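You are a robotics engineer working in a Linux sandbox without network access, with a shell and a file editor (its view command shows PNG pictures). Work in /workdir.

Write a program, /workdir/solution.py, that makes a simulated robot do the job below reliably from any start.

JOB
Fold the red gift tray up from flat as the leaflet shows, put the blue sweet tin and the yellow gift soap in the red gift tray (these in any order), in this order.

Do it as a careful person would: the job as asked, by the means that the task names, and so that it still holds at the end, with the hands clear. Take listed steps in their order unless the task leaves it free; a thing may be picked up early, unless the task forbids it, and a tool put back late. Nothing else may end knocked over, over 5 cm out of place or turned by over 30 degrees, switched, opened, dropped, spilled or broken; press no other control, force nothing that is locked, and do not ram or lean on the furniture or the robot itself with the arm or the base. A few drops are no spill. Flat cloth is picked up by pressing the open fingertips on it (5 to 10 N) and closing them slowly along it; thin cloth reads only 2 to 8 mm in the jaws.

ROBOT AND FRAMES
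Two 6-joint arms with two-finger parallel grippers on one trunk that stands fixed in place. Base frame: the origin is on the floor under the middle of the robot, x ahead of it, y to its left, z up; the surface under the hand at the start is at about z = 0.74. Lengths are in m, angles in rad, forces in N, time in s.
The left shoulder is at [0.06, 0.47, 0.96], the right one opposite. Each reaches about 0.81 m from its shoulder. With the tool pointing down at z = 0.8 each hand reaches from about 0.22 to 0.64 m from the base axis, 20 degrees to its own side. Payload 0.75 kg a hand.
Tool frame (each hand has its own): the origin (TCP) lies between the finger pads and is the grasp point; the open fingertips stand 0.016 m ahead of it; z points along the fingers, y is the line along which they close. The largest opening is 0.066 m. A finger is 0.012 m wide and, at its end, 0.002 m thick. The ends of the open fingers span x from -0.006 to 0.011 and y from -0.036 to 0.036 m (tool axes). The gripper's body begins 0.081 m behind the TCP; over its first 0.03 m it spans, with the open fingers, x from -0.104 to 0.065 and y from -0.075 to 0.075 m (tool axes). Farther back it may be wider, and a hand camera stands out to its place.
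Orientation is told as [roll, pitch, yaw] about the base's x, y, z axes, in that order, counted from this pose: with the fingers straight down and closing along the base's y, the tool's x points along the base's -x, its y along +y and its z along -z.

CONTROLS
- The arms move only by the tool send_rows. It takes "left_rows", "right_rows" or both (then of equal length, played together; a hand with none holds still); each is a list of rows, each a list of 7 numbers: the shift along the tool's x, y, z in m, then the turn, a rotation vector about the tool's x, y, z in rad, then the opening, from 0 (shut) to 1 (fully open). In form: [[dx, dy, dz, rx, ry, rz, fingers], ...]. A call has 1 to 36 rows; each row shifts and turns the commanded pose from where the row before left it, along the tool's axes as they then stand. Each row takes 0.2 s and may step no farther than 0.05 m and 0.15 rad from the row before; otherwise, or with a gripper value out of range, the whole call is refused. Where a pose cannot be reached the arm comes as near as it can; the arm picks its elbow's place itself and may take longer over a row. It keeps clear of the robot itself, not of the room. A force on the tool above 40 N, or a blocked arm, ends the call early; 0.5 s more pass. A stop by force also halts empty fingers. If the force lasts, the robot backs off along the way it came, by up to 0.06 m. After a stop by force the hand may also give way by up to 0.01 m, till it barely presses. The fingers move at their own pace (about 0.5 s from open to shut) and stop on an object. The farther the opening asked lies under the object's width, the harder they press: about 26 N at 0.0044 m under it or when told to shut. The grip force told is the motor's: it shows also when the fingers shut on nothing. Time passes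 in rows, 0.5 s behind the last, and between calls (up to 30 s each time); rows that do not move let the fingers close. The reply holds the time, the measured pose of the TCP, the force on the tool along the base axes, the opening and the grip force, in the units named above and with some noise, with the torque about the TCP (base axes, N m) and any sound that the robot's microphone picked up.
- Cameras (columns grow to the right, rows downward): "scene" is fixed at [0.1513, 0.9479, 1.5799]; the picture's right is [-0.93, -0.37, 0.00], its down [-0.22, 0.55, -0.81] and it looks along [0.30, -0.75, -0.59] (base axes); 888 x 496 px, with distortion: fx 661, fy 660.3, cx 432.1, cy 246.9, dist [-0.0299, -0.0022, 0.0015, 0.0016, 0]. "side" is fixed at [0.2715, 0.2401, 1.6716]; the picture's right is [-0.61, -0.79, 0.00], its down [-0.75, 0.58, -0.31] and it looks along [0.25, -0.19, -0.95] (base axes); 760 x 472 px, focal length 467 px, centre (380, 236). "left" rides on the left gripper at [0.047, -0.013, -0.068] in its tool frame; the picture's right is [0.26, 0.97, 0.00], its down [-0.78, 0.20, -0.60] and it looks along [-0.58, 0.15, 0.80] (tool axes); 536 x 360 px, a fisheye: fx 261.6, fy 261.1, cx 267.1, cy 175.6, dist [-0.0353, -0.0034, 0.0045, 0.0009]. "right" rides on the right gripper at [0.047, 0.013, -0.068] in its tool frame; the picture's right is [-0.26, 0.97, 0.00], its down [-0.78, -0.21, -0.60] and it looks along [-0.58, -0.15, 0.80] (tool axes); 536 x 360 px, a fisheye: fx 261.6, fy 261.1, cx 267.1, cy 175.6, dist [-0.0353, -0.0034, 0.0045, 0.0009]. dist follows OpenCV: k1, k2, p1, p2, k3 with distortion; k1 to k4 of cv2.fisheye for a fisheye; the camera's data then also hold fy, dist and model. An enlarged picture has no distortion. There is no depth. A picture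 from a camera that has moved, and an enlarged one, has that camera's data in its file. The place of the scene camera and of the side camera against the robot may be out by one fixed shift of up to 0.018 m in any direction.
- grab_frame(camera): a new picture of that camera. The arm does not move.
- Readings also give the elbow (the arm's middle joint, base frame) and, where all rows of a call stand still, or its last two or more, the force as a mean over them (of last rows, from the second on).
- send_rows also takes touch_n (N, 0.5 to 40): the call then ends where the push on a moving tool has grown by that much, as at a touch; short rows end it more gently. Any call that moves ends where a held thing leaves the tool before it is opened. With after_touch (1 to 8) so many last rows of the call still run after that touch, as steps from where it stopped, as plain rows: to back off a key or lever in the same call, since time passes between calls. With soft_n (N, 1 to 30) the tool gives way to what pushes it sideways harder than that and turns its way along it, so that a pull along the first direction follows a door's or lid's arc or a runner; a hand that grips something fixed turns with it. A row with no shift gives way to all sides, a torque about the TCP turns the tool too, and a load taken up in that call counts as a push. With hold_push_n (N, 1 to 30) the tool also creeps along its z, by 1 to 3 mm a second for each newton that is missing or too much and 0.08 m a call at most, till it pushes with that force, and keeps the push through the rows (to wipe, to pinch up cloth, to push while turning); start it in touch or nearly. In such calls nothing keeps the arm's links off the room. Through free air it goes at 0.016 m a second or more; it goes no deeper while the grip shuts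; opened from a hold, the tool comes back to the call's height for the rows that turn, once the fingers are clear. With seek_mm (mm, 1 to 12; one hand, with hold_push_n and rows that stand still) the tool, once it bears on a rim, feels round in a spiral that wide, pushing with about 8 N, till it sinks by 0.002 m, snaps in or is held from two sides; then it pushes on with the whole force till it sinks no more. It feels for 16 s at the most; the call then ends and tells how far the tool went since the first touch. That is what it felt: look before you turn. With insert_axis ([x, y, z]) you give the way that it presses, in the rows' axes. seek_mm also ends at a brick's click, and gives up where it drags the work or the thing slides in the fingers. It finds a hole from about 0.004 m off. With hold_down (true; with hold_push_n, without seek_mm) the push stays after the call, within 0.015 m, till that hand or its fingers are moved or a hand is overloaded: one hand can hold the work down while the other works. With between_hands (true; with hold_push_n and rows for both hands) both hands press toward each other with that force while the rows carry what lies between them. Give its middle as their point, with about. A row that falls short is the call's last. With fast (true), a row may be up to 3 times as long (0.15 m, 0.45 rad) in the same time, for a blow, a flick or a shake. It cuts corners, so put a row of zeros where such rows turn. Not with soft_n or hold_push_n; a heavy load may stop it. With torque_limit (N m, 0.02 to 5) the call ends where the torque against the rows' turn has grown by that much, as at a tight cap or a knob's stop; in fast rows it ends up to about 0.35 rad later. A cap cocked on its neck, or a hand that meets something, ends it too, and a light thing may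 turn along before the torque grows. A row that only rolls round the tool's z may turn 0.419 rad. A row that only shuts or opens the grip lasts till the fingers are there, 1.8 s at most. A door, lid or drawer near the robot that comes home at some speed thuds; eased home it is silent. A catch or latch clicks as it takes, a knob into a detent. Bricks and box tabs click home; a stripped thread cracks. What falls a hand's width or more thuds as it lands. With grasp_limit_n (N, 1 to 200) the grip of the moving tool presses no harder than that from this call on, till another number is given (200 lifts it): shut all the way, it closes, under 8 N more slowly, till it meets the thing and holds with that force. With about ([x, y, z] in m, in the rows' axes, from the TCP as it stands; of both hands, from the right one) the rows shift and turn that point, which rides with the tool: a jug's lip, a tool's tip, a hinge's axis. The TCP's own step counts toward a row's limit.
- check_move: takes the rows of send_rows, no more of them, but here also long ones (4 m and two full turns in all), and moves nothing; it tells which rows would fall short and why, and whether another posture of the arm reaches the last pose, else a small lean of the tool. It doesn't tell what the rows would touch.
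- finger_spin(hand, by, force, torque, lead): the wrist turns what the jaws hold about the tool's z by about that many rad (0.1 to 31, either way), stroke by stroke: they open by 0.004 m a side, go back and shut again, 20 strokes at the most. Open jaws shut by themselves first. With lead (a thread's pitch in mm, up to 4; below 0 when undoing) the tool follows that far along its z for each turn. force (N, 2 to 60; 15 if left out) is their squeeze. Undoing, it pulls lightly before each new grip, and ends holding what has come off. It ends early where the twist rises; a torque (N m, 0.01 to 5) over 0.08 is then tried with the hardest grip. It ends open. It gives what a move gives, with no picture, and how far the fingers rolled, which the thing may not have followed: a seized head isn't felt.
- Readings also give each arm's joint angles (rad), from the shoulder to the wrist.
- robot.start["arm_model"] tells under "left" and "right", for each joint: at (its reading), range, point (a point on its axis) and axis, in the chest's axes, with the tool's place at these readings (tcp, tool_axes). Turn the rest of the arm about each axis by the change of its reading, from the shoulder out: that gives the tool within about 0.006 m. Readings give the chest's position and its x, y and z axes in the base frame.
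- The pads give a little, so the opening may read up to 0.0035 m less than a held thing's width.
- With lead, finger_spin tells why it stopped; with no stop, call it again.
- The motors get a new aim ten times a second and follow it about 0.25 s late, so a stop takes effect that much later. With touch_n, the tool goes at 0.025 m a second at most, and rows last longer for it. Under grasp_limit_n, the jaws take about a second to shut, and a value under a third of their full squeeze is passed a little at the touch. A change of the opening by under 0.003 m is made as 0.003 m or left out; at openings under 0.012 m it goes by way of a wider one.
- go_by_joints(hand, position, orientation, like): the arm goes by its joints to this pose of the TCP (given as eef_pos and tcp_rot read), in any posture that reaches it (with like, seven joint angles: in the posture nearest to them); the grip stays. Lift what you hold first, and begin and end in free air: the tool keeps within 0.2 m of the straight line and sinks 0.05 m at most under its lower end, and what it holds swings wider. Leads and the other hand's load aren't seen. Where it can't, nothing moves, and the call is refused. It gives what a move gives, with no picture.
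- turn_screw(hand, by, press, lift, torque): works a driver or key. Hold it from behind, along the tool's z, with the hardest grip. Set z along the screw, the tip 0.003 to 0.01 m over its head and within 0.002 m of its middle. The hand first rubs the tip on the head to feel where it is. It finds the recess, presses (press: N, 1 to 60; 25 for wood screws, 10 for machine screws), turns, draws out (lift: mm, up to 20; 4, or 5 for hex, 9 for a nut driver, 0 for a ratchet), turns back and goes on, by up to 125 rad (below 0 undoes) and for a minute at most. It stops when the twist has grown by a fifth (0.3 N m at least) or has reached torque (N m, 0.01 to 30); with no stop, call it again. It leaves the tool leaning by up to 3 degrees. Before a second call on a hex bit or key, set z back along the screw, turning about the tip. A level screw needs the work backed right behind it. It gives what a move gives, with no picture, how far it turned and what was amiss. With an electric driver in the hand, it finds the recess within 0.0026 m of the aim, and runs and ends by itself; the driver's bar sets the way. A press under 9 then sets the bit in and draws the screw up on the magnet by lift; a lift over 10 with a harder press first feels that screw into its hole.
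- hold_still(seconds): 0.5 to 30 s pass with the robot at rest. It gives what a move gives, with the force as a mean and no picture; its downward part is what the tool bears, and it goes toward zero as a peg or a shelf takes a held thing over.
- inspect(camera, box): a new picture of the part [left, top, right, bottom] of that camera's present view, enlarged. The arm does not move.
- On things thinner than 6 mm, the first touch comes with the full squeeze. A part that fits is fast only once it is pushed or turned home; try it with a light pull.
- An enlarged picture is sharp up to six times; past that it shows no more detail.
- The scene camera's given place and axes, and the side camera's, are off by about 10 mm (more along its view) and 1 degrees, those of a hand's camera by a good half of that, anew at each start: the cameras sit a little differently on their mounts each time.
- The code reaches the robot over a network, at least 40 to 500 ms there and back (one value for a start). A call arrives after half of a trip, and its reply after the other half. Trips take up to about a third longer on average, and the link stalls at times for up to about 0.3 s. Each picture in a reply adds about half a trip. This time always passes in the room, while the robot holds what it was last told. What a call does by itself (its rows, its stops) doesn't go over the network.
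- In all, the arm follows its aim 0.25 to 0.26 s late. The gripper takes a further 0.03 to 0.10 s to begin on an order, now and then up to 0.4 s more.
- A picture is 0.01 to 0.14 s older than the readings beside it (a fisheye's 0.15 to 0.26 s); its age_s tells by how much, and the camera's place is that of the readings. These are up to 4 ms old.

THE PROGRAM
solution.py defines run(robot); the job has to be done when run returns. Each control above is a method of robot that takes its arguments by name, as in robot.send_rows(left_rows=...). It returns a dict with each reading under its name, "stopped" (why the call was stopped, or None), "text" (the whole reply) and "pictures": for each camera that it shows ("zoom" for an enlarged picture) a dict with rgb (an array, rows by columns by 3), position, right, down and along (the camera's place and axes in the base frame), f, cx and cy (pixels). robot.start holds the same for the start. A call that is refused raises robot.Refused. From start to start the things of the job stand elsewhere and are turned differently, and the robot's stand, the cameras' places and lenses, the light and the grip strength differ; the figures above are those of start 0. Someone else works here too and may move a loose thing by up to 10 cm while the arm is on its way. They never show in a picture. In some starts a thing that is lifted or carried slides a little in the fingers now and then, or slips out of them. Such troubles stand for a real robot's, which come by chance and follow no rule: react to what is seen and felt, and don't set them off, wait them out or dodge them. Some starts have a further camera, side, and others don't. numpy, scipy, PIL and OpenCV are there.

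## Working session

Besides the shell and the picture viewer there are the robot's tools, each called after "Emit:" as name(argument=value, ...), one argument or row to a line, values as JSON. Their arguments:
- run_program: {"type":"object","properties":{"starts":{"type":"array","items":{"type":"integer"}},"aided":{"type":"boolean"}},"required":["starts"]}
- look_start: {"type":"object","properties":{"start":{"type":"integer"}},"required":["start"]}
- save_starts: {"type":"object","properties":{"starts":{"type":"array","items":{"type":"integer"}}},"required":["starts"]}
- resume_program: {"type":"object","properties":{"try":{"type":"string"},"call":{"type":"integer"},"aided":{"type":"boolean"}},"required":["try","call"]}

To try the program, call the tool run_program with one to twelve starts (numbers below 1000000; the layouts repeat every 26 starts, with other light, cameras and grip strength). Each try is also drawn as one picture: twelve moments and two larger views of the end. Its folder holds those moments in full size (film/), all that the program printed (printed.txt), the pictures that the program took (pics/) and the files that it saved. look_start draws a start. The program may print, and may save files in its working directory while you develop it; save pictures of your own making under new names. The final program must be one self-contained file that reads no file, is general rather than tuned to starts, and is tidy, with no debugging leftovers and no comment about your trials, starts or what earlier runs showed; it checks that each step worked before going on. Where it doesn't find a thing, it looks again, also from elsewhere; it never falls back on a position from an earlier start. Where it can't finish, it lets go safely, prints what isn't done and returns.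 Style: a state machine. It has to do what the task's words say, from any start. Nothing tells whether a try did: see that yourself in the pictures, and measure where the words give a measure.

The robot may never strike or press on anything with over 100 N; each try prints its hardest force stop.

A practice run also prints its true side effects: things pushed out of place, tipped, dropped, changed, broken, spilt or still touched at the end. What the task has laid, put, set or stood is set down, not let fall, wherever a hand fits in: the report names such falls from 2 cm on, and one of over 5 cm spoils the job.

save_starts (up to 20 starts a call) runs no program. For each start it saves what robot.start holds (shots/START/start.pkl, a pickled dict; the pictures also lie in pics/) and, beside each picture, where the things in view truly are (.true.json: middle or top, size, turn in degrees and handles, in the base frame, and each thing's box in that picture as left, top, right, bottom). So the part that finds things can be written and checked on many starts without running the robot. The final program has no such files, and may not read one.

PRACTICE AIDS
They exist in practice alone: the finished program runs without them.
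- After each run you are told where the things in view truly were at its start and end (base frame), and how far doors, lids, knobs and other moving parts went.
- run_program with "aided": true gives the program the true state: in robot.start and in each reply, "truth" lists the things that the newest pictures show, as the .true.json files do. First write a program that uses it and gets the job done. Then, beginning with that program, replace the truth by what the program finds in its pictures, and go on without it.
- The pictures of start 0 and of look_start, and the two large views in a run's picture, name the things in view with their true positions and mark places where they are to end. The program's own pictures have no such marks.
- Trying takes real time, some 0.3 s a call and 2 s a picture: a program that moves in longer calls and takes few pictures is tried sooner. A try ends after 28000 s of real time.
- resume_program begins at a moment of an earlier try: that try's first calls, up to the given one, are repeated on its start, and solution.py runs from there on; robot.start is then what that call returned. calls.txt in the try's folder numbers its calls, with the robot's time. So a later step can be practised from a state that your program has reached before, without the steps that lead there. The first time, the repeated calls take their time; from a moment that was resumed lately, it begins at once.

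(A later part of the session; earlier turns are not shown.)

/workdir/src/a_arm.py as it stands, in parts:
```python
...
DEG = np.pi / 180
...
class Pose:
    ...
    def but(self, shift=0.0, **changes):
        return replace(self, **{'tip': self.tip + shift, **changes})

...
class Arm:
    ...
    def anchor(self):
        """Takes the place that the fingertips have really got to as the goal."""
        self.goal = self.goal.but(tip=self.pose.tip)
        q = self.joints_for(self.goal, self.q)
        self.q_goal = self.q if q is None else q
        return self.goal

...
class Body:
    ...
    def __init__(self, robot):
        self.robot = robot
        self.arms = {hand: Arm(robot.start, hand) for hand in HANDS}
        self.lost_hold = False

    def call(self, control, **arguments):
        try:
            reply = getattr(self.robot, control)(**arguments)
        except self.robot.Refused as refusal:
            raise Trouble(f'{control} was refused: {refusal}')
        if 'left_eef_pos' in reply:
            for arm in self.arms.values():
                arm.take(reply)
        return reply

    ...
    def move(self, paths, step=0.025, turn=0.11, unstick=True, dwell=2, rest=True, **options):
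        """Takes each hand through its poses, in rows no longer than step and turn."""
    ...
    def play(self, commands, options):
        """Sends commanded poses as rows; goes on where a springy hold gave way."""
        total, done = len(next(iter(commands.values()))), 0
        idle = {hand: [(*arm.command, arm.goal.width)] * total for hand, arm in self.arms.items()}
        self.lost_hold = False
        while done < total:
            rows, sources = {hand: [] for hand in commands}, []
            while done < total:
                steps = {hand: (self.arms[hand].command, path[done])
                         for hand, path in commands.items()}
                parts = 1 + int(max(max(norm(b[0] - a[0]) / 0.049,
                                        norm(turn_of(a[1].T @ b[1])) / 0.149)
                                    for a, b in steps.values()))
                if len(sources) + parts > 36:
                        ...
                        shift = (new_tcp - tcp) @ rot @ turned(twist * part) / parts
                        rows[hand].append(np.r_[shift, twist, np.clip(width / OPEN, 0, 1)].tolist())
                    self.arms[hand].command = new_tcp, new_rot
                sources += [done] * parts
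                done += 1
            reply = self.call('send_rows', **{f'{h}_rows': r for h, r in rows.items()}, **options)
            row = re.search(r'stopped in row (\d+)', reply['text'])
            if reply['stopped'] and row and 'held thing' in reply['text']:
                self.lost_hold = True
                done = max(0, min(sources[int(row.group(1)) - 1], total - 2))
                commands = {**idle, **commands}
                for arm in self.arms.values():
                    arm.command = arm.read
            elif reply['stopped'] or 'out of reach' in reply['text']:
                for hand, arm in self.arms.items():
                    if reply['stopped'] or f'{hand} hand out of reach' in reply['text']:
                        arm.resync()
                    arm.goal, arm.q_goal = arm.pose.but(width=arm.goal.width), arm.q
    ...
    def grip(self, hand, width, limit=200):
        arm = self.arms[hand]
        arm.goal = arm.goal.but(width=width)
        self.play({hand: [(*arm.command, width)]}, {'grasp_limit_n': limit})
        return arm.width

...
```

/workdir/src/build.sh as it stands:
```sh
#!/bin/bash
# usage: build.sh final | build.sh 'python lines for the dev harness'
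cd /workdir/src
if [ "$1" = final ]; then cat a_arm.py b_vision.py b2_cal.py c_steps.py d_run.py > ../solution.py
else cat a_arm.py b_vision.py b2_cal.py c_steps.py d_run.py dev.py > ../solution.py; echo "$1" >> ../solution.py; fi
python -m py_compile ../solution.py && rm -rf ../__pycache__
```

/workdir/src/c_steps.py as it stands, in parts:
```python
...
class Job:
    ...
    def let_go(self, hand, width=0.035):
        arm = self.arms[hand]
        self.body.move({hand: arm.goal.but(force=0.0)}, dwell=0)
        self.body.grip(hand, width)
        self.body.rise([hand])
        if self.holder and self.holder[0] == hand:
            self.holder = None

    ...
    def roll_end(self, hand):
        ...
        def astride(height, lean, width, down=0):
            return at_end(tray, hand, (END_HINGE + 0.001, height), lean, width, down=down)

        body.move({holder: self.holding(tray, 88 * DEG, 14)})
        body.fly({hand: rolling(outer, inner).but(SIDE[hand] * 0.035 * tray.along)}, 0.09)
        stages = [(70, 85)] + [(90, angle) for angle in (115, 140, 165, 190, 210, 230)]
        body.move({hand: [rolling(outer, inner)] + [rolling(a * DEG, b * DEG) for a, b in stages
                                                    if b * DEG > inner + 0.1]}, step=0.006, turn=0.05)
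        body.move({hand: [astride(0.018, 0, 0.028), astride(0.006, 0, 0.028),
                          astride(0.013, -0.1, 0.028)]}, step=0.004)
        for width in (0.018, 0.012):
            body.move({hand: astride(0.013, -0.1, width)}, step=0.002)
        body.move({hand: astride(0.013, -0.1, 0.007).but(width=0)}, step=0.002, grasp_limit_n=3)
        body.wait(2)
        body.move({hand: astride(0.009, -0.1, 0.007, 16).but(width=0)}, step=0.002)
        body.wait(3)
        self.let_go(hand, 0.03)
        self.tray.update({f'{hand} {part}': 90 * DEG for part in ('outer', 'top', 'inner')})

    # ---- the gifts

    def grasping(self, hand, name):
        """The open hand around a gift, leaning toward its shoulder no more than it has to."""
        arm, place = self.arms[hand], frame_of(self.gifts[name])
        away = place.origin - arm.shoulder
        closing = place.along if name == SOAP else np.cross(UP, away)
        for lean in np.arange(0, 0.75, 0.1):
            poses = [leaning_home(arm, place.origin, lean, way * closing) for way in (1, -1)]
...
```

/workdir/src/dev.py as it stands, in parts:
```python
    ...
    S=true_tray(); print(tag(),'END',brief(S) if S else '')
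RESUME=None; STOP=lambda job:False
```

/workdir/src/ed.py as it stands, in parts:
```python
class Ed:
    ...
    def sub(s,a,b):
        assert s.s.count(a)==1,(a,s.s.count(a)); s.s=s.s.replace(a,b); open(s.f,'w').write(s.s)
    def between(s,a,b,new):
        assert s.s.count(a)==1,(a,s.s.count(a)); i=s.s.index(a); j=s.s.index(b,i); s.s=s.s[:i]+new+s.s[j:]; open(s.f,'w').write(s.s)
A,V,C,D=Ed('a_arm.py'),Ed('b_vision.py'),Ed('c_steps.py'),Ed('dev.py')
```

```bash
cd /workdir; cat src/b_vision.py
```

```text
# -------------------------------------------------------------------------------------- vision

def camera_axes(picture):
    return np.column_stack([picture[name] for name in ('right', 'down', 'along')])


class View:
    """A picture with its camera; doubt is how far the camera's place and axes may be off."""

    def __init__(self, picture, place, axes, doubt, balls):
        self.lens, self.place, self.axes, self.doubt = picture, place, axes, doubt
        self.rgb = cv2.GaussianBlur(picture['rgb'].astype(np.float32), (0, 0), 0.7)
        self.size = self.rgb.shape[1::-1]
        self.colours = {}
        self.arms = np.zeros(self.size[::-1], np.uint8)     # where the arms may hide the view
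        balls = balls[(balls[:, :3] - place) @ axes[:, 2] > balls[:, 3] + 0.01]
        radii = picture['f'] * balls[:, 3] / ((balls[:, :3] - place) @ axes[:, 2]) + 4
        for pixel, radius in zip(self.project(balls[:, :3]).astype(int).tolist(), radii):
            cv2.circle(self.arms, pixel, int(radius), 1, -1)

    def project(self, points, nudge=np.zeros(6)):
        """Pixels of points, for the camera shifted and turned by nudge."""
        x, y, z = ((points - self.place - nudge[:3]) @ turned(nudge[3:]) @ self.axes).T
        lens = self.lens
        if lens.get('model') == 'fisheye':
            radius = np.hypot(x, y) + 1e-9
            angle = np.minimum(np.arctan2(radius, z), 1.5)
            scale = angle * np.polyval([*lens['dist'][::-1], 1], angle ** 2) / radius
            x, y = x * scale, y * scale
        else:
            x, y = (np.clip(c / np.maximum(z, 1e-3), -1.3, 1.3) for c in (x, y))
            k1, k2, p1, p2, k3 = lens.get('dist', np.zeros(5))
            r2 = x * x + y * y
            scale = np.polyval([k3, k2, k1, 1], r2)
            x, y = (x * scale + 2 * p1 * x * y + p2 * (r2 + 2 * x * x),
                    y * scale + 2 * p2 * x * y + p1 * (r2 + 2 * y * y))
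        return np.stack([lens['cx'] + lens['f'] * x, lens['cy'] + lens.get('fy', lens['f']) * y], -1)

    def colour(self, name):
        """How far each pixel has the colour (0 to 1), and the evidence for it (-1 to 1).

        The evidence is zero on pixels that are too dark to tell, or may show an arm.
        """
        if name not in self.colours:
            white = np.percentile(self.rgb[::4, ::4].min(-1), 90)
            bright = self.rgb[::4, ::4][self.rgb[::4, ::4].min(-1) >= white].mean(0)
            r, g, b = np.moveaxis(self.rgb / bright, -1, 0)
            strength = {'red': lambda: (r - np.maximum(g, b)) / (r + 0.06) / 0.37,
                        'blue': lambda: np.minimum((b - r) / (b + 0.12) / 0.36,
                                                   (b - g) / (b + 0.12) / 0.15),
                        'cool': lambda: ((b - 0.6 * r) / (r + 0.15) / 0.15
                                         * ((b > 0.3) | (self.arms == 0))),
                        'yellow': lambda: np.minimum((g - b) / (g + 0.12) / 0.24,
                                                     (g / (r + 0.01) - 0.4) / 0.25)}[name]()
            share = np.clip(0.5 + 1.3 * (strength - 1), 0, 1)
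            plain = np.maximum(r, np.maximum(g, b)) > np.where(self.arms, 0.4, 0.09)
            self.colours[name] = share, np.where((share > 0.5) | plain, 2 * share - 1, 0)
        return self.colours[name]


def sample(image, pixels):
    if pixels.size == 0:
        return np.zeros(pixels.shape[:-1])
    return cv2.remap(image.astype(np.float32), pixels.astype(np.float32), None, cv2.INTER_LINEAR)


class Shape:
    """A thing of one colour made of flat faces; found by fitting its outline to pictures.

    With a lid, the first face has no dependable colour and is left out of account.
    """

    def __init__(self, colour, faces, spacing, lid=False):
        self.colour, self.lid, self.points = colour, lid, np.vstack(faces)
        ends = np.cumsum([len(face) for face in faces])
        self.loops = [np.arange(end - len(face), end) for face, end in zip(faces, ends)]
        marks = []
        for loop in self.loops:
            for a, b in zip(loop, np.roll(loop, -1)):
                count = round(norm(self.points[a] - self.points[b]) / spacing)
                if not (lid and np.all(self.points[[a, b], 2] == self.points[0, 2])):
                    marks += [(a, b, (k + 0.5) / count) for k in range(count)]
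        self.first, self.second, self.share = map(np.array, zip(*marks))

    def corners(self, state):
        return self.points @ frame_of(state).axes.T + (state['x'], state['y'], TABLE + state['z'])

    def marks(self, corners, further=0.0):
        """Evenly spaced points on all edges."""
        first = corners[self.first]
        return first + (corners[self.second] - first) * (self.share[:, None] + further)

    def fill(self, size, corners, to_pixels):
        """The silhouette: 1 on the coloured faces, 2 on a lid."""
        mask = np.zeros(size[::-1], np.uint8)
        between = np.linspace(0, 1, 4, endpoint=False)[:, None]
        rims = [corners[loop, None] + between * (corners[np.roll(loop, -1)] - corners[loop])[:, None]
                for loop in self.loops]
        pixels = (to_pixels(np.vstack(rims).reshape(-1, 3)) * 16).astype(np.int32)
        for loop in self.loops[::-1]:
            cv2.fillPoly(mask, [pixels[4 * loop[0]:4 * loop[-1] + 4]],
                         2 if self.lid and loop[0] == 0 else 1, shift=4)
        return mask

    def outline(self, view, corners, nudge):
        """The marks on the silhouette: their numbers, pixels and outward normals."""
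        pixels = view.project(self.marks(corners), nudge)
        along = view.project(self.marks(corners, 0.01), nudge) - pixels
        normals = along[:, ::-1] * (1, -1) / (np.linalg.norm(along, axis=1, keepdims=True) + 1e-9)
        mask = self.fill(view.size, corners, lambda points: view.project(points, nudge)) > 0
        ahead, behind = (sample(mask, pixels[:, None] + normals[:, None] * way).mean(1)
                         for way in ([[2], [4]], [[-2], [-4]]))
        keep = (np.abs(ahead - behind) > 0.7) & np.all(
            (pixels > 5) & (pixels < np.subtract(view.size, 6)), 1)
        return np.flatnonzero(keep), pixels[keep], (normals * np.sign(behind - ahead)[:, None])[keep]

    def edges(self, view, pixels, normals, reach):
        """Along each normal: the offset of the nearest colour edge, if found, if in plain sight."""
        offsets = np.arange(-reach - 2, reach + 2.1, 0.5)
        lines = pixels[:, None] + normals[:, None] * offsets[:, None]
        share, evidence = (sample(image, lines) for image in view.colour(self.colour))
        crossing = ((share[:, 4:-5] >= 0.5) & (share[:, 5:-4] < 0.5)
                    & (evidence[:, :-9] > 0.2) & (evidence[:, 9:] < -0.4))
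        best = np.argmin(np.where(crossing, np.abs(offsets[4:-5]), 1e3), 1)
        rows, middle = np.arange(len(pixels)), len(offsets) // 2
        inner, outer = share[rows, best + 4], share[rows, best + 5]
        plain = (np.abs(evidence[:, [middle - 6, middle + 6]]) > 0.3).all(1)
        return (offsets[best + 4] + 0.5 * (inner - 0.5) / np.maximum(inner - outer, 1e-3),
                crossing[rows, best], plain | crossing[rows, best])

    def aim(self, view, state, reach):
        """The turn of the camera, within reach pixels, that lays the outline on the thing."""
        _, pixels, normals = self.outline(view, self.corners(state), np.zeros(6))
        evidence = view.colour(self.colour)[1]
        shifts = np.array(list(product(np.arange(-reach, reach + 1, 3.0), repeat=2)))[:, None]
        scores = (sample(evidence, pixels - 4 * normals + shifts)
                  - sample(evidence, pixels + 4 * normals + shifts)).sum(1)
        right, down = shifts[np.argmax(scores), 0] / view.lens['f']
        return np.r_[0, 0, 0, view.axes @ (down, -right, 0)]

    def fit(self, views, state, doubts, search=0):
        """Refines the named parts of the state, and the cameras, by the edges in the views."""
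        count = len(doubts)
        spread = np.r_[list(doubts.values()), np.repeat([view.doubt for view in views], 3)]
        change = np.zeros(len(spread))
        if search:
            change[count:] = np.concatenate([self.aim(view, state, search) for view in views])

        def unpack(values):
            return ({**state, **{key: state[key] + v for key, v in zip(doubts, values)}},
                    values[count:].reshape(-1, 6))

        def misses(values):
            trial, nudges = unpack(values)
            marks = self.marks(self.corners(trial))
            return np.concatenate([((view.project(marks[numbers], nudge) - pixels) * normals).sum(1)
                                   for view, nudge, (numbers, pixels, normals)
                                   in zip(views, nudges, targets)])

        for reach in (14, 14, 9, 9, 6, 4, 3, 3):
            trial, nudges = unpack(change)
            targets, seen = [], 0
            for view, nudge in zip(views, nudges):
                numbers, pixels, normals = self.outline(view, self.corners(trial), nudge)
                offsets, found, plain = self.edges(view, pixels, normals, reach)
                targets.append([a[found] for a in (numbers, pixels + normals * offsets[:, None],
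                                                   normals)])
                seen += plain.sum()
            miss = misses(change)
            slopes = np.stack([misses(change + 1e-5 * e) - miss
                               for e in np.eye(len(change))], 1) / 1e-5
            step = np.zeros(len(change))
            for _ in range(4):
                weights = 0.5 / (1 + ((miss + slopes @ step) * 4 / reach) ** 2)
                certainty = slopes.T @ (slopes * weights[:, None]) + np.diag(spread ** -2.0)
                step = -np.linalg.solve(certainty, slopes.T @ (weights * miss) + change / spread ** 2)
            change = change + step
        good = int((np.abs(miss + slopes @ step) < 1.5).sum())
        return Fit(*unpack(change), good, good / max(seen, 1), certainty)

    def covered(self, views, state):
        """For each view, the evidence for the colour on the pixels of the silhouette."""
        corners = self.corners(state)
        return [view.colour(self.colour)[1][self.fill(view.size, corners, view.project) == 1]
                for view in views]

    def overlap(self, views, state):
        return sum(evidence.sum() for evidence in self.covered(views, state))

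    def search(self, views, state, yaws):
        """The place and turn on the whole table at which the silhouette matches best."""
        cell, corners = 0.004, self.corners(state)
        level, half = corners[:, 2].mean(), int(np.ptp(corners[:, :2], axis=0).max() / cell * 0.7) + 12
        xs, ys = np.arange(0.2, 0.76, cell), np.arange(-0.45, 0.55, cell)
        grid = np.stack(np.meshgrid(xs, ys, level, indexing='ij'), -1).reshape(-1, 3)
        maps = [sample(view.colour(self.colour)[1], view.project(grid).reshape(len(xs), -1, 2))
                for view in views]
        best = -np.inf, state
        for yaw in yaws:
            corners, scores = self.corners({**state, 'yaw': yaw}), 0
            for view, evidence in zip(views, maps):
                def on_map(points, eye=view.place):
                    hits = eye + (points - eye) * (eye[2] - level) / (eye[2] - points[:, 2:])
                    return (hits[:, 1::-1] - (state['y'], state['x'])) / cell + half
                mask = self.fill((2 * half + 1,) * 2, corners, on_map)
                inside, ring = mask == 1, cv2.dilate(mask, np.ones((7, 7), np.uint8)) * (mask == 0) > 0
                pattern = inside / (inside.sum() + 10) - ring / (ring.sum() + 10)
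                scores = scores + cv2.filter2D(evidence, -1, pattern, borderType=cv2.BORDER_CONSTANT)
            row, column = np.unravel_index(np.argmax(scores), scores.shape)
            if scores[row, column] > best[0]:
                best = scores[row, column], {**state, 'x': xs[row], 'y': ys[column], 'yaw': yaw}
        return best[1]


@dataclass
class Fit:
    state: dict
    nudges: np.ndarray      # for each view, the shift and turn of its camera
    good: int               # marks that lie on an edge in a picture
    share: float            # ... out of those in plain sight
    certainty: np.ndarray


def frame_of(state):
    return Frame(state['x'], state['y'], state['yaw'])


def prism(outline, height):
    """The top and the sides of an upright prism."""
    low, high = (np.column_stack([outline, np.full(len(outline), z)]) for z in (0, height))
    return [high] + [np.array([low[k - 1], low[k], high[k], high[k - 1]]) for k in range(len(low))]


WALL_HINGE, WALL = 0.071, 0.052             # half the base's width; the height of all walls
EAR_HINGE, END_HINGE = 0.1033, 0.1058       # distances from the middle, along the tray
FLAP_EDGE, CARD = 0.213, 0.0016
WALLS = {'near wall': -1, 'far wall': 1}


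class Blank(Shape):
    """The tray: panels that hang on each other by creases. Its state holds each crease's angle."""

    def __init__(self):
        self.panels = {'base': (None, None, None)}      # parent, a point on the crease, its axis
        faces = [[(-71, -105.8), (71, -105.8), (71, 105.8), (-71, 105.8)]]
        for wall, side in WALLS.items():
            self.panels[wall] = 'base', side * WALL_HINGE * AHEAD, -side * LEFT
            faces.append(np.multiply([(71, -103.3), (123, -103.3), (123, 103.3), (71, 103.3)], (side, 1)))
            for hand, end in SIDE.items():
                self.panels[f'{wall} {hand} ear'] = wall, end * EAR_HINGE * LEFT, end * AHEAD
                faces.append(np.multiply([(72.6, 103.3), (121.4, 103.3), (117.7, 146), (105.4, 169.6),
                                          (76.5, 169.6), (73, 165.5)], (side, end)))
        for hand, end in SIDE.items():
            parent = 'base'
            for part, y0, y1, x0, x1 in (('outer', 105.8, 157.8, 71.4, 71.4),
                                         ('top', 157.8, 162.6, 68.6, 68.4),
                                         ('inner', 162.6, 213.0, 68.4, 65.5)):
                self.panels[f'{hand} {part}'] = parent, end * y0 / 1000 * LEFT, end * AHEAD
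                faces.append(np.multiply([(-x0, y0), (x0, y0), (x1, y1), (-x1, y1)], (1, end)))
                parent = f'{hand} {part}'
        self.creases = list(self.panels)[1:]
        super().__init__('red', [np.pad(face, ((0, 0), (0, 1))) / 1000 for face in faces], 0.006)

    def corners(self, state):
        base = frame_of(state)
        placed, corners = {'base': (base.axes, base.at(0, 0, CARD / 2 + state['z']))}, []
        for (name, (parent, point, axis)), loop in zip(self.panels.items(), self.loops):
            if parent:
                (rot, shift), fold = placed[parent], turned(axis * state[name])
                placed[name] = rot @ fold, shift + rot @ (point - fold @ point)
            corners.append(self.points[loop] @ placed[name][0].T + placed[name][1])
        return np.vstack(corners)


TRAY = Blank()
ROUND = [0.027 * polar(angle) for angle in np.arange(0, 360, 22.5) * DEG]
OBLONG = [(-0.0375, -0.025), (0.0375, -0.025), (0.0375, 0.025), (-0.0375, 0.025)]
TIN, SOAP = 'blue sweet tin', 'yellow gift soap'
# The tin mirrors: its side is blue when seen from afar, its lid when seen from above.
GIFT_SHAPES = {TIN: [Shape('blue', prism(ROUND, 0.04), 0.005, lid=True),
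                     Shape('blue', prism(ROUND, 0.04)[:1], 0.004)],
               SOAP: [Shape('yellow', prism(OBLONG, 0.032), 0.005)]}
GIFT_TOPS = {TIN: ('cool', 0.04), SOAP: ('yellow', 0.032)}      # colour beside red, and height


class Eyes:
    """Takes pictures, and tells from them where the things are."""

    def __init__(self, body):
        self.body = body
        self.scene_nudge = np.zeros(6)
        self.calibrated = False

    def view(self, camera):
        picture = self.body.call('grab_frame', camera=camera)['pictures'][camera]
        balls = np.vstack([arm.bulk() for arm in self.body.arms.values()])
        if camera == 'scene':
            return View(picture, picture['position'] + self.scene_nudge[:3],
                        turned(self.scene_nudge[3:]) @ camera_axes(picture),
                        (0.003, 0.003) if self.calibrated else (0.015, 0.02), balls)
        arm = self.body.arms[camera]
        return View(picture, *arm.true_camera(arm.q),
                    (0.0012, 0.004) if self.calibrated else (0.02, 0.07), balls)

    @staticmethod
    def find_gift(name, views, last=None):
        """The gift's state, or None: anywhere on the table, or else near where it last was."""
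        yaws = [0.0] if name == TIN else np.arange(0, 180, 15) * DEG
        doubts = {'x': 0.02, 'y': 0.02, 'yaw': 1e-3 if name == TIN else 0.3}
        fits = []
        for shape in GIFT_SHAPES[name]:
            guess = shape.search(views, last or {'x': 0.45, 'y': 0.0, 'z': 0.0, 'yaw': 0.0}, yaws)
            for start in [shape.search(views, guess, yaws)] + [last] * bool(last):
                fit = shape.fit(views, start, doubts)
                if fit.good >= 18 and any((evidence > 0).sum() > 0.4 * len(evidence) + 20
                                          for evidence in shape.covered(views, fit.state)):
                    fits.append(fit)
                    break
        return max(fits, key=lambda fit: fit.good * fit.share).state if fits else None

    @staticmethod
    def find_inside(name, views, tray):
        """The state of a gift whose top shows against the red inside of the tray, or None."""
        colour, height = GIFT_TOPS[name]
        places = np.array([tray.at(x / 1000, y / 1000, height)
                           for x, y in product(range(-45, 46, 5), range(-80, 81, 5))])
        disc = np.array([(x / 1000, y / 1000, 0) for x, y in product(range(-20, 21, 4), repeat=2)
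                         if np.hypot(x, y) <= 20])
        points = (places[:, None] + disc).reshape(-1, 3)
        shares = np.mean([sample(view.colour(colour)[0],
                                 view.project(points).reshape(len(places), -1, 2)).mean(1)
                          for view in views], 0)
        x, y, _ = places[np.argmax(shares)]
        return {'x': x, 'y': y, 'z': 0.0, 'yaw': tray.yaw} if shares.max() > 0.35 else None

    @staticmethod
    def find_tray(views, expected, held=False):
        """The tray's place and crease angles, or None; held tells that a hand has the near wall."""
        def refine(state):
            known = {crease: 0.0 for crease in TRAY.creases if state[crease] < 9 * DEG}
            known.update({crease: rest * DEG for crease in TRAY.creases for rest in (0, 88)
                          if 'ear' in crease.split() and abs(state[crease] - rest * DEG) < 20 * DEG})
            known.update({'near wall': 85 * DEG} if held else {})
            doubts = {crease: 0.01 if crease in known or 'top' in crease else 0.1
                      for crease in TRAY.creases}
            return TRAY.fit(views, {**state, **known}, {'x': 0.02, 'y': 0.02, 'yaw': 0.15, **doubts})

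        def settle(state):
            for _ in range(2):
                state = refine(state).state
                for choices in CREASE_CHOICES:
                    trials = [state] + [{**state, **choice} for choice in choices]
                    scores = [TRAY.overlap(views, trial) - 2 * sum(
                        abs(trial[k] - state[k]) for k in choices[0]) / DEG for trial in trials]
                    state = trials[int(np.argmax(scores))]
            return refine(state)

        fits = [settle(expected)]
        if fits[0].share < 0.9 or fits[0].good < 150:
            fits.append(settle(TRAY.search(views, expected, np.arange(-85, 90, 5) * DEG)))
        best = max(fits, key=lambda fit: TRAY.overlap(views, fit.state))
        return best if best.share >= 0.7 and best.good >= 60 else None


CREASE_CHOICES = (
    [[{wall: a * DEG} for a in range(0, 121, 10)] for wall in WALLS]
    + [[{f'{wall} {hand} ear': a * DEG} for a in range(0, 121, 15)] for wall in WALLS for hand in HANDS]
    + [[{f'{hand} outer': a * DEG, f'{hand} top': curl / 2 * DEG, f'{hand} inner': curl / 2 * DEG}
        for a in range(0, 91, 15) for curl in (0, 45, 90, 135, 180)] for hand in HANDS])
```

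```bash
cd /workdir; ./st 065; ls runs | tail -20; ls pics
```

```text
== 065_start10
0:calib_c. 48:set_a.bst 65:drag_b.fw 77:drag_b.fw 87:raise_w.fw 120:raise_w.nw 151:fold_e.rnw 167:fold_e.rfw 179:fold_e.lnw 202:fold_e.lfw 214:raise_e.l 227:raise_e.l 238:raise_e.l 249:roll_e.l 269:roll_e.l 
  !274 ['stopped in row 9 (left hand): passed its limit at 40 N 
  >roll_end left: stopped in row 9 (left hand): the force on the tool passed its limit at 40 N 
 289:roll_e.l 
  !298 ['stopped in row 7 (left hand): passed its limit at 40 N 
  >roll_end left: stopped in row 7 (left hand): the force on the tool passed its limit at 40 N 
  !301 ["stopped in row 3 (right hand): changed by as much as was asked
  >letting go with the right hand: stopped in row 3 (right hand): the force on the tool changed by as much as was asked
 314:roll_e.l 
  >stopped
  >[314 795s] END (405,-25,-7) N76 F75 LN91 LF88 RN88 RF87 Lo40 Lt59 Li49
== 065_start16
0:calib_c. 
  >calibrate: the right hand cannot reach [ 0.392 -0.188  0.835]
 48:calib_c. 96:set_a.bst 117:drag_b.fw 125:raise_w.fw 
  >raise_wall far wall: the wall is not in the fingers
 160:drag_b.fw 168:raise_w.fw 196:raise_w.nw 225:fold_e.rnw 241:fold_e.rfw 253:fold_e.lnw 276:fold_e.lfw 288:raise_e.l 301:roll_e.l 
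  !313 ['heard: click, click']
 320:raise_e.r 342:roll_e.r 360:roll_e.l 
  !375 ['stopped in row 9 (left hand): passed its limit at 40 N 
  >roll_end left: stopped in row 9 (left hand): the force on the tool passed its limit at 40 N 
 390:roll_e.r 412:roll_e.l 
  !427 ['stopped in row 7 (left hand): passed its limit at 40 N 
  >roll_end left: stopped in row 7 (left hand): the force on the tool passed its limit at 40 N 
 442:roll_e.r 
  !451 ['stopped in row 5 (right hand): passed its limit at 41 N 
  >roll_end right: stopped in row 5 (right hand): the force on the tool passed its limit at 41 N 
 466:roll_e.r 
  >stopped
  >[466 1251s] END (387,-13,2) N89 F89 LN90 LF90 RN89 RF88 Lo90 Lt87 Li92 Ro52 Rt44 Ri45
== 065_start2
0:calib_c. 
  !15 ['left hand out of reach, approached as far as the arm can: row 6 (row 6: joint 2 at its end (1 is at the s
  >calibrate: a pose was out of reach
 27:calib_c. 75:set_a.ygs 94:drag_b.fw 103:raise_w.fw 
  >raise_wall far wall: the wall is not in the fingers
 138:raise_w.fw 165:raise_w.nw 197:fold_e.rnw 213:fold_e.rfw 225:fold_e.lnw 248:fold_e.lfw 260:raise_e.l 273:roll_e.l 294:roll_e.l 313:roll_e.l 330:raise_e.r 352:roll_e.l 
  >stopped
  >[352 929s] END (394,-15,0) N88 F67 LN103 LF96 RN89 RF87 Lo68 Lt29 Li60 Ro45
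== 065_start8
0:calib_c. 48:set_a.ygs 67:drag_b.fw 79:drag_b.fw 89:raise_w.fw 122:raise_w.nw 153:fold_e.rnw 169:fold_e.rfw 181:fold_e.lnw 204:fold_e.lfw 216:raise_e.l 229:roll_e.l 251:raise_e.r 273:roll_e.l 
  !288 ['stopped in row 8 (left hand): passed its limit at 40 N 
  >roll_end left: stopped in row 8 (left hand): the force on the tool passed its limit at 40 N 
 303:fold_e.lfw 
  >fold_ear left far wall: the ear is not in the fingers
 325:fold_e.lfw 
  >fold_ear left far wall: the ear is not in the fingers
 345:roll_e.l 
  !354 ['stopped in row 4 (left hand): passed its limit at 40 N 
  >roll_end left: stopped in row 4 (left hand): the force on the tool passed its limit at 40 N 
 369:roll_e.l 
  >stopped
  >[369 988s] END (381,21,0) N76 F77 LN89 LF90 RN88 RF89 Lo52 Lt25 Li66 Ro44
054_start0
054_start1
054_start5
054_start8
055_start0
056_start0
057_start1
057_start5
057_start8
058_start8
059_start8
060_start5
061_start5
062_start1
063_start1
064_start1
065_start10
065_start16
065_start2
065_start8
a.png
b.png
g1.png
g2.png
g3.png
g4.png
g5.png
m0.png
m1.png
m2.png
```

```bash
cd /workdir; W=200 ./le 065_start16 301 335; echo; W=200 ./le 065_start8 229 262
```

```text
302 hold:1238 (393,17,-1) N83 F75 Lo45 |r -72,-52,27 e0,2,1 F1,6,10 w1.1
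303 ro (393,16,-1) N87 F75 Lo45 |r -71,-52,27 e-1,1,0 F0,3,14 w1.1
304 ro fly (393,16,-1) N87 F75 Lo45 |l 1,224,39 e2,-4,1 F1,0,-2 w65.9
306 ro (393,16,-1) N87 F89 LN92 LF93 Lo90 Lt104 Li34 |l 4,96,28 e3,0,3 F3,-2,4 w26.2
307 ro (393,16,-1) N87 F89 Lo90 Lt103 Li50 |l 1,96,13 e1,0,2 F-2,1,2 w27.5
308 ro (394,15,-2) N87 F86 Lo89 Lt100 Li63 |l 0,100,13 e3,-1,1 F-2,1,2 w19.2
 EXTRA 309 ['LOST']
310 ro (393,15,-1) N87 F84 Lo90 Lt74 Li105 |l 1,107,10 e1,2,-2 F4,-3,-2 w11.9
311 ro (393,16,-1) N87 F84 Lo90 Lt74 Li106 |l -1,106,10 e-1,0,-3 F-1,-1,0 w6.5
 EXTRA 313 ['heard: click, click']
313 ro (393,16,-1) N87 F85 Lo90 Lt87 Li93 |l -1,106,7 e-1,0,-1 F1,-2,15 w6.2
315 ro let_go (393,16,0) N88 F85 Lo90 Lt87 Li93 |l 0,106,8 e-1,0,-1 F-4,2,0 w6.5
316 ro let_go (393,16,0) N88 F86 Lo90 Lt87 Li93 |l 1,107,8 e0,1,-1 F2,-2,0 w30.5
317 ro let_go (393,16,0) N88 F86 Lo90 Lt87 Li93 |l 1,109,96 e-1,3,-4 F1,0,-5 w30.5
318 look:1010 park (393,16,0) N88 F86 Lo90 Lt87 Li93 |l -92,234,189 e1,0,-1 F6,-5,-1 w65.9
[320 874s] SEEN (394,18,-0) N85 F88 Lo91 Lt90 Li90 0.98 TRUE (393,16,0) N88 F86 Lo90 Lt87 Li93
[320 874s] STATE raise_end right
321 free_hands:968 let_go (393,16,-1) N88 F86 Lo90 Lt87 Li93 |r -70,-53,26 e1,0,0 F3,5,4 w1.1
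322 free_hands:968 let_go (393,16,-1) N88 F87 Lo90 Lt87 Li93 |r -70,-53,27 e0,0,0 F2,5,0 w35.1
323 free_hands:968 let_go (393,16,-1) N88 F87 Lo90 Lt87 Li93 |r -70,-54,92 e1,-2,-8 F0,-1,-7 w35.1
324 look:1010 park (393,16,-1) N88 F87 Lo90 Lt87 Li93 |r -89,-268,187 e0,0,-3 F3,3,-2 w65.1
[327 888s] SEEN (394,18,-1) N90 F88 Lo91 Lt90 Li90 0.99 TRUE (393,16,-1) N88 F87 Lo90 Lt87 Li93
328 hold:1232 fly (393,16,-1) N88 F87 Lo90 Lt87 Li93 |l -72,59,28 e1,2,2 F-2,3,0 w40.0
329 hold:1233 grip (392,15,-1 z6/5) N88 F87 Lo90 Lt87 Li93 |l -72,59,28 e0,1,1 F0,0,0 w1.1
330 hold:1238 (391,-18,1 z6/5) N88 F87 Lo90 Lt87 Li93 |l -72,59,28 e2,5,2 F-1,5,6 w1.1
[332 903s] SEEN (391,-14,1) N85 F84 Lo83 Lt90 Li90 0.82 TRUE (391,-18,1 z6/5) N88 F87 Lo90 Lt87 Li93
333 ra fly (391,-18,1 z6/5) N88 F87 Lo90 Lt87 Li93 |r 1,-210,35 e0,2,-1 F3,0,-1 w65.1
334 ra (386,-16,1 z57/16) N88 F87 Lo90 Lt87 Li93 |l -75,59,65 e-1,3,-3 F0,0,-3 w1.1
335 ra (385,-15,1 z57/15) N88 F87 Lo90 Lt87 Li93 |r 7,-163,37 e0,0,2 F-1,-1,1 w65.1

230 hold:1238 (394,29,1) N82 F77 Lo45 |r -64,-59,27 e5,-1,0 F-1,0,9 w1.0
231 ro (393,29,2) N86 F77 Lo45 |r -62,-58,27 e5,-2,0 F-2,1,16 w1.0
232 ro fly (393,29,2) N87 F77 Lo45 |l 14,224,38 e2,2,-1 F0,0,-1 w66.0
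 EXTRA 234 ['LOST']
235 ro (393,28,1) N87 F82 Lo90 Lt30 Li113 |l 8,95,24 e1,3,-2 F8,-5,-2 w27.1
236 ro (394,27,0 z2/1) N88 F83 Lo90 Lt32 Li121 |l 6,95,16 e1,3,4 F-5,8,-1 w27.1
 EXTRA 237 ['LOST']
238 ro (393,26,1) N87 F83 Lo90 Lt38 Li127 |l 7,101,13 e0,3,1 F6,-4,0 w17.5
 EXTRA 239 ['LOST']
240 ro (393,27,1) N87 F84 Lo90 Lt46 Li126 |l 6,103,12 e-1,3,-1 F1,1,1 w12.2
 EXTRA 241 ['LOST']
242 ro (392,27,1) N87 F84 Lo90 Lt52 Li126 |l 6,105,11 e-2,3,-2 F4,-4,0 w7.9
244 ro (392,27,1) N87 F84 Lo90 Lt54 Li125 |l 3,106,2 e-5,3,-7 F2,-3,12 w6.3
246 ro let_go (392,26,0 z2/1) N87 F84 Lo90 Lt55 Li125 |l 2,106,3 e-5,2,-6 F-2,1,-5 w6.6
247 ro let_go (391,26,0) N86 F84 Lo90 Lt46 Li119 |l 3,105,3 e-4,1,-5 F2,-2,0 w29.7
248 ro let_go (389,27,2) N85 F77 Lo52 Lt30 Li75 |l 9,101,95 e-4,-1,-5 F0,0,-5 w29.4
249 look:1010 park (389,27,2) N84 F77 Lo52 Lt30 Li75 |l -84,225,190 e-2,-1,0 F6,-6,-2 w65.3
[251 696s] SEEN (398,41,1) N85 F80 Lo90 Lt90 Li90 0.81 TRUE (389,27,2) N84 F77 Lo52 Lt30 Li75
[251 696s] STATE raise_end right
252 free_hands:968 let_go (388,27,1) N86 F77 Lo52 Lt30 Li75 |r -63,-58,25 e-2,-2,-2 F0,1,-4 w2.0
253 free_hands:968 let_go (388,27,1) N76 F77 Lo52 Lt30 Li75 |r -62,-57,25 e-1,-1,-2 F1,2,-3 w35.0
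254 free_hands:968 let_go (388,27,1) N76 F77 Lo52 Lt30 Li75 |r -62,-56,101 e-1,0,1 F1,0,-5 w35.0
255 look:1010 park (388,27,1) N76 F77 Lo52 Lt30 Li75 |r -94,-272,194 e-1,4,4 F3,3,-1 w65.3
[258 711s] SEEN (396,29,1) N80 F76 Lo51 Lt90 Li90 0.89 TRUE (388,27,1) N76 F77 Lo52 Lt30 Li75
259 hold:1232 fly (388,27,1) N76 F77 Lo52 Lt30 Li75 |l -66,37,33 e0,1,6 F0,1,1 w39.6
260 hold:1233 grip (389,27,1) N82 F77 Lo52 Lt30 Li75 |l -65,36,33 e2,0,7 F2,1,3 w1.0
261 hold:1238 (385,-17,1) N82 F77 Lo52 Lt30 Li75 |l -65,36,33 e4,3,7 F-3,9,8 w1.0
[263 728s] SEEN (395,-17,1) N85 F81 Lo53 Lt90 Li90 0.93 TRUE (385,-17,1) N82 F77 Lo52 Lt30 Li75
```

```bash
cd /workdir; ls runs/065_start8 runs/065_start8/film runs/065_start8/pics | head -120; W=200 ./le 065_start2 273 294; echo;  W=200 ./le 065_start10 249 270; echo; W=200 ./le 065_start16 342 360
```

```text
runs/065_start8:
calls.txt
film
film.png
gift0050.pkl
gift0052.pkl
log.txt
look0048.pkl
look0067.pkl
look0079.pkl
look0089.pkl
look0122.pkl
look0153.pkl
look0158.pkl
look0169.pkl
look0181.pkl
look0188.pkl
look0193.pkl
look0204.pkl
look0216.pkl
look0219.pkl
look0229.pkl
look0251.pkl
look0258.pkl
look0263.pkl
look0273.pkl
look0280.pkl
look0285.pkl
look0303.pkl
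look0308.pkl
look0325.pkl
look0345.pkl
look0350.pkl
look0369.pkl
pics
printed.txt
solution.py
start.pkl
states.pkl

runs/065_start8/film:
00_0s.png
01_58s.png
02_114s.png
03_180s.png
04_261s.png
05_397s.png
06_549s.png
07_605s.png
08_696s.png
09_779s.png
10_882s.png
11_989s.png

runs/065_start8/pics:
000_left.json
000_left.png
000_right.json
000_right.png
000_scene.json
000_scene.png
000_side.json
000_side.png
002_scene.json
002_scene.png
003_left.json
003_left.png
004_right.json
004_right.png
007_left.json
007_left.png
010_left.json
010_left.png
012_left.json
012_left.png
015_left.json
015_left.png
017_left.json
017_left.png
020_left.json
020_left.png
023_left.json
023_left.png
025_left.json
025_left.png
028_left.json
028_left.png
031_left.json
031_left.png
034_right.json
034_right.png
036_right.json
036_right.png
039_right.json
039_right.png
042_right.json
042_right.png
044_right.json
044_right.png
047_right.json
047_right.png
050_right.json
050_right.png
052_right.json
052_right.png
055_right.json
055_right.png
058_right.json
058_right.png
060_scene.json
060_scene.png
061_left.json
061_left.png
062_right.json
062_right.png
065_right.json
065_right.png
067_right.json
067_right.png
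083_scene.json
274 hold:1238 (398,30,1) N82 F76 Lo47 |r -76,-58,30 e2,5,3 F1,5,8 w0.8
275 ro (397,30,1) N86 F76 Lo47 |r -74,-60,30 e1,4,3 F2,7,16 w0.8
276 ro fly (397,29,1) N87 F76 Lo47 |l -4,216,38 e-2,-3,0 F-3,1,1 w62.4
 EXTRA 277 ['LOST']
 EXTRA 278 ['LOST']
279 ro (400,25,0) N87 F81 LF92 Lo90 Lt34 Li99 |l 1,91,33 e8,1,8 F2,2,5 w27.3
280 ro (399,24,0 z3/2) N89 F83 LN92 Lo90 Lt45 Li110 |l 1,92,16 e7,2,5 F-2,5,1 w27.3
 EXTRA 281 ['LOST']
282 ro (400,24,0) N87 F84 Lo90 Lt45 Li120 |l 0,96,14 e7,1,2 F2,0,-3 w17.2
 EXTRA 283 ['LOST']
284 ro (400,23,0) N87 F84 Lo90 Lt48 Li125 |l 0,100,14 e7,1,1 F4,-2,-2 w10.9
285 ro (399,24,0 z1/1) N87 F84 Lo90 Lt54 Li125 |l -1,102,14 e5,1,1 F-1,4,0 w6.6
287 ro (399,24,0) N87 F84 Lo90 Lt55 Li125 |l -3,103,2 e3,2,-7 F2,-1,4 w6.6
289 ro let_go (399,25,1 z1/1) N87 F84 Lo90 Lt55 Li124 |l -2,103,3 e2,3,-6 F-1,1,-7 w6.6
290 ro let_go (399,25,1) N87 F84 Lo90 Lt46 Li119 |l -2,102,4 e3,2,-5 F4,-3,-5 w29.6
291 ro let_go (399,26,1) N86 F77 Lo51 Lt31 Li74 |l 1,98,102 e5,-1,2 F-1,1,-6 w29.6
292 look:1010 park (399,26,1) N87 F77 Lo51 Lt31 Li74 |l -88,224,194 e7,-2,4 F5,-6,0 w65.9
[294 780s] SEEN (395,35,1) N84 F79 RF64 Lo61 Lt90 Li90 0.91 TRUE (399,26,1) N87 F77 Lo51 Lt31 Li74
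[294 780s] STATE roll_end left

250 hold:1238 (388,11,2) N83 F76 Lo44 |r -68,-58,24 e2,-3,-2 F3,7,11 w1.0
251 ro (388,10,2) N87 F76 Lo44 |r -66,-59,25 e1,-4,-2 F-4,-1,16 w1.0
252 ro fly (388,9,2) N88 F76 Lo44 |l 3,225,40 e-1,-2,2 F4,0,-1 w62.9
254 ro (388,9,2) N88 F88 Lo90 Lt104 Li34 |l 6,95,26 e2,-1,1 F5,-4,3 w25.9
255 ro (388,9,2) N88 F88 Lo90 Lt103 Li50 |l 5,95,11 e1,0,-1 F-4,2,1 w29.0
 EXTRA 256 ['LOST']
257 ro (387,10,3) N87 F85 Lo89 Lt85 Li83 |l 6,101,8 e-1,2,-4 F3,-4,-2 w18.2
 EXTRA 258 ['LOST']
259 ro (385,11,3) N88 F84 Lo90 Lt75 Li101 |l 6,104,9 e-3,3,-3 F-4,4,-2 w10.6
260 ro (385,11,3) N88 F84 Lo90 Lt75 Li101 |l 6,104,9 e-3,0,-4 F-3,1,-1 w10.6
262 ro (385,11,3) N87 F84 Lo90 Lt74 Li103 |l 6,104,1 e-3,1,-8 F-1,-2,9 w10.6
264 ro let_go (385,12,3) N88 F84 Lo90 Lt73 Li108 |l 5,105,2 e-4,3,-7 F2,-4,0 w6.2
265 ro let_go (385,11,3) N88 F84 Lo89 Lt74 Li93 |l 6,106,2 e-3,3,-6 F6,-10,-4 w30.2
266 ro let_go (385,11,3) N88 F81 Lo52 Lt53 Li57 |l 7,104,97 e-2,1,-3 F0,1,-5 w30.1
267 look:1010 park (385,11,3) N88 F81 Lo52 Lt53 Li57 |l -74,245,190 e-2,2,0 F5,-5,0 w65.9
[269 704s] SEEN (390,19,3) N85 F83 Lo58 Lt90 Li90 0.82 TRUE (385,11,3) N88 F81 Lo52 Lt53 Li57
[269 704s] STATE roll_end left
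270 hold:1238 (385,21,3) N83 F81 Lo52 Lt53 Li57 |r -68,-58,24 e1,-2,-3 F2,2,-1 w1.0

343 hold:1238 (386,-15,0 z8/6) N89 F87 Lo90 Lt87 Li93 Ro46 |l -73,58,28 e1,1,1 F3,-6,4 w1.1
344 ro (385,-14,0 z2/1) N89 F87 Lo90 Lt87 Li93 Ro46 |l -71,59,28 e0,3,1 F2,-4,13 w1.1
345 ro fly (385,-13,0 z1/1) N89 F87 Lo90 Lt87 Li93 Ro46 |r 4,-221,41 e1,2,2 F0,1,0 w65.1
347 ro (385,-13,0) N88 F87 Lo90 Lt87 Li93 Ro89 Rt101 Ri36 |r 2,-92,28 e0,1,3 F-2,0,3 w27.0
348 ro (385,-13,0) N88 F87 Lo90 Lt87 Li93 Ro89 Rt100 Ri56 |r 2,-92,13 e0,0,1 F-1,1,3 w26.7
349 ro (385,-13,0) N88 F87 Lo90 Lt87 Li93 Ro89 Rt100 Ri64 |r 3,-95,12 e0,2,0 F-3,-1,0 w19.4
350 ro (385,-13,0) N88 F87 Lo90 Lt87 Li93 Ro89 Rt76 Ri98 |r 3,-98,12 e0,2,0 F-2,-3,1 w11.6
351 ro (384,-13,0) N88 F87 Lo90 Lt87 Li93 Ro89 Rt79 Ri93 |r 3,-99,11 e0,4,-1 F0,2,0 w13.2
353 ro (384,-13,0) N88 F87 Lo90 Lt87 Li93 Ro89 Rt78 Ri94 |r 1,-98,2 e-2,5,-7 F4,6,11 w14.3
355 ro let_go (383,-14,-1) N88 F87 Lo90 Lt87 Li93 Ro89 Rt78 Ri95 |r 2,-98,2 e-4,3,-6 F3,9,1 w14.0
356 ro let_go (383,-14,-1) N88 F87 Lo90 Lt87 Li93 Ro89 Rt79 Ri87 |r 3,-100,3 e-3,2,-6 F1,-1,3 w29.2
357 ro let_go (383,-14,-1 z1/1) N88 F87 Lo90 Lt87 Li93 Ro51 Rt58 Ri54 |r 3,-104,90 e-3,-3,-10 F0,0,-4 w29.7
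358 look:1010 park (383,-14,-1 z1/1) N88 F87 Lo90 Lt87 Li93 Ro51 Rt58 Ri54 |r -78,-238,186 e0,-1,-4 F6,7,0 w65.6
[360 993s] SEEN (383,-20,-0) N84 F87 Lo77 Lt90 Li90 Ro57 Rt67 Ri65 0.87 TRUE (383,-14,-1 z1/1) N88 F87 Lo90 Lt87 Li93 Ro51 Rt58 Ri54
[360 993s] STATE roll_end left
```

```bash
cd /workdir/src; cat ed.py; cat > e.py <<'EOF'
from ed import *
A.sub("""        self.lost_hold = False

    def call""","""        self.clicks = 0

    def call""")
A.sub("""        if 'left_eef_pos' in reply:
            for arm""","""        self.clicks += ''.join(re.findall(r'heard:.*', reply['text'])).count('click')
        if 'left_eef_pos' in reply:
            for arm""")
A.sub("""        self.lost_hold = False
        while done""","""        while done""")
A.sub("""                self.lost_hold = True
""","")
C.between("""        body.move({hand: [astride(0.018, 0, 0.028), astride(0.006, 0, 0.028),""","""    # ---- the gifts""","""        body.move({hand: [astride(0.018, 0, 0.028), astride(0.006, 0, 0.028),
                          astride(0.018, -0.1, 0.028)]}, step=0.004)
        body.clicks = 0
        for width in (0.018, 0.012):
            body.move({hand: astride(0.018, -0.1, width)}, step=0.002)
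        for squeeze in (4, 7, 10, 14):
            body.move({hand: astride(0.022, -0.05, 0.007).but(width=0.012)}, step=0.002)
            body.grip(hand, 0, 16)
            body.grip(hand, 0, squeeze)
            for z in (0.017, 0.012, 0.007):
                body.move({hand: astride(z, -0.05, 0.007, 2).but(width=0)}, step=0.002)
            body.move({hand: self.arms[hand].anchor().but(force=0.0)})
            if body.clicks:
                break
            body.grip(hand, 0.012)
        self.let_go(hand, 0.03)
        self.tray.update({f'{hand} {part}': 90 * DEG for part in ('outer', 'top', 'inner')})

""")
EOF
python e.py; grep -n lost_hold *.py; ./build.sh "RESUME=[('065_start8',229),('065_start2',273),('065_start10',249),('065_start16',342)]
STOP=lambda j:j.state[0]=='survey'"
```

```text
class Ed:
    def __init__(s,f): s.f='/workdir/src/'+f; s.s=open(s.f).read()
    def sub(s,a,b):
        assert s.s.count(a)==1,(a,s.s.count(a)); s.s=s.s.replace(a,b); open(s.f,'w').write(s.s)
    def between(s,a,b,new):
        assert s.s.count(a)==1,(a,s.s.count(a)); i=s.s.index(a); j=s.s.index(b,i); s.s=s.s[:i]+new+s.s[j:]; open(s.f,'w').write(s.s)
A,V,C,D=Ed('a_arm.py'),Ed('b_vision.py'),Ed('c_steps.py'),Ed('dev.py')
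e.py:2:A.sub("""        self.lost_hold = False
e.py:11:A.sub("""        self.lost_hold = False
e.py:13:A.sub("""                self.lost_hold = True
```

```bash
cd /workdir/src; sed -i 's/^RESUME=None; STOP/Body.clicks=0\nRESUME=None; STOP/' dev.py; ./build.sh "RESUME=[('065_start8',229),('065_start2',273),('065_start10',249),('065_start16',342)]
STOP=lambda j:j.state[0]=='survey'"
```

```text
(no output)
```

Emit:
resume_program(
  try="065_start10",
  call=249,
  aided=true,
)

```text
start 10: the program ran to its end; ended at 701 s after 21 calls; force stops 0; side effects: gift tray front is still touched; picture: runs/066_start10/film.png
truly, at the start (base frame, m): red gift tray middle [0.468, 0.002, 0.741], turned -63.0 degrees; blue sweet tin middle [0.47, 0.285, 0.76], turned 39.0 degrees; red gift tray inside top [0.471, 0.004, 0.742], turned -63.0 degrees; yellow gift soap middle [0.65, -0.247, 0.756], turned -147.0 degrees; red gift tray left inner wall middle [0.382, 0.17, 0.741], turned to 0.0 degrees (shut 90.0, open 0.0); red gift tray left wall top middle [0.395, 0.145, 0.741], turned to 0.0 degrees (shut 90.0, open 0.0); red gift tray left outer wall middle [0.408, 0.119, 0.741], turned to 0.0 degrees (shut 90.0, open 0.0); red gift tray left back ear middle [0.491, 0.166, 0.741], turned to 0.0 degrees (shut 90.0, open 0.0); red gift tray left front ear middle [0.321, 0.079, 0.741], turned to 0.0 degrees (shut 90.0, open 0.0); red gift tray back wall middle [0.554, 0.046, 0.741], turned to 0.0 degrees (shut 90.0, open 0.0); red gift tray front wall middle [0.381, -0.042, 0.741], turned to 0.0 degrees (shut 90.0, open 0.0); lantern panel middle [0.609, -0.74, 0.796], turned -90.0 degrees; lantern panel middle [0.646, -0.74, 0.796], turned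 -90.0 degrees; battery candle middle [0.62, -0.61, 0.768], turned -90.0 degrees; lantern panel middle [0.683, -0.74, 0.796], turned -90.0 degrees; panel rack middle [0.665, -0.74, 0.752], turned -90.0 degrees
truly, at the end (base frame, m): red gift tray middle [0.384, 0.012, 0.741], turned -87.0 degrees; blue sweet tin middle [0.513, 0.331, 0.76], turned 62.0 degrees; red gift tray inside top [0.388, 0.012, 0.742], turned -87.0 degrees; yellow gift soap middle [0.65, -0.247, 0.756], turned -147.0 degrees; red gift tray right front ear middle [0.35, -0.095, 0.767], turned to 87.9 degrees (shut 90.0, open 0.0); red gift tray left wall top middle [0.379, 0.115, 0.793], turned to 87.3 degrees (shut 90.0, open 0.0); red gift tray front wall middle [0.313, 0.008, 0.767], turned to 88.2 degrees (shut 90.0, open 0.0); red gift tray left inner wall middle [0.379, 0.113, 0.768], turned to 93.0 degrees (shut 90.0, open 0.0); red gift tray left outer wall middle [0.379, 0.117, 0.767], turned to 89.5 degrees (shut 90.0, open 0.0); red gift tray left back ear middle [0.42, 0.117, 0.767], turned to 89.6 degrees (shut 90.0, open 0.0); red gift tray left front ear middle [0.339, 0.113, 0.767], turned to 89.6 degrees (shut 90.0, open 0.0); red gift tray right outer wall middle [0.391, -0.12, 0.741], turned to 0.3 degrees (shut 90.0, open 0.0); red gift tray right back ear middle [0.431, -0.091, 0.767], turned to 87.6 degrees (shut 90.0, open 0.0); red gift tray right wall top middle [0.393, -0.149, 0.741], turned to -0.1 degrees (shut 90.0, open 0.0); red gift tray right inner wall middle [0.394, -0.176, 0.741], turned to 0.1 degrees (shut 90.0, open 0.0); red gift tray back wall middle [0.457, 0.015, 0.767], turned to 86.5 degrees (shut 90.0, open 0.0)
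truly, parts that move: red gift tray left inner wall turns from 90 (shut) to 0 (open) degrees: 0 at the start, -0.2 to 107.8 on the way, 93 at the end; red gift tray left wall top turns from 90 (shut) to 0 (open) degrees: 0 at the start, -0.4 to 103.9 on the way, 87.3 at the end; red gift tray left outer wall turns from 90 (shut) to 0 (open) degrees: 0 at the start, 0 to 90.6 on the way, 89.5 at the end; red gift tray left back ear turns from 90 (shut) to 0 (open) degrees: 0 at the start, 0 to 148.7 on the way, 89.6 at the end; red gift tray left front ear turns from 90 (shut) to 0 (open) degrees: 0 at the start, -0.2 to 149 on the way, 89.6 at the end; red gift tray back wall turns from 90 (shut) to 0 (open) degrees: 0 at the start, 0 to 128.5 on the way, 86.5 at the end; red gift tray front wall turns from 90 (shut) to 0 (open) degrees: 0 at the start, 0 to 127.6 on the way, 88.2 at the end; red gift tray right front ear turns from 90 (shut) to 0 (open) degrees: 0 at the start, -0.1 to 148.8 on the way, 87.9 at the end
```

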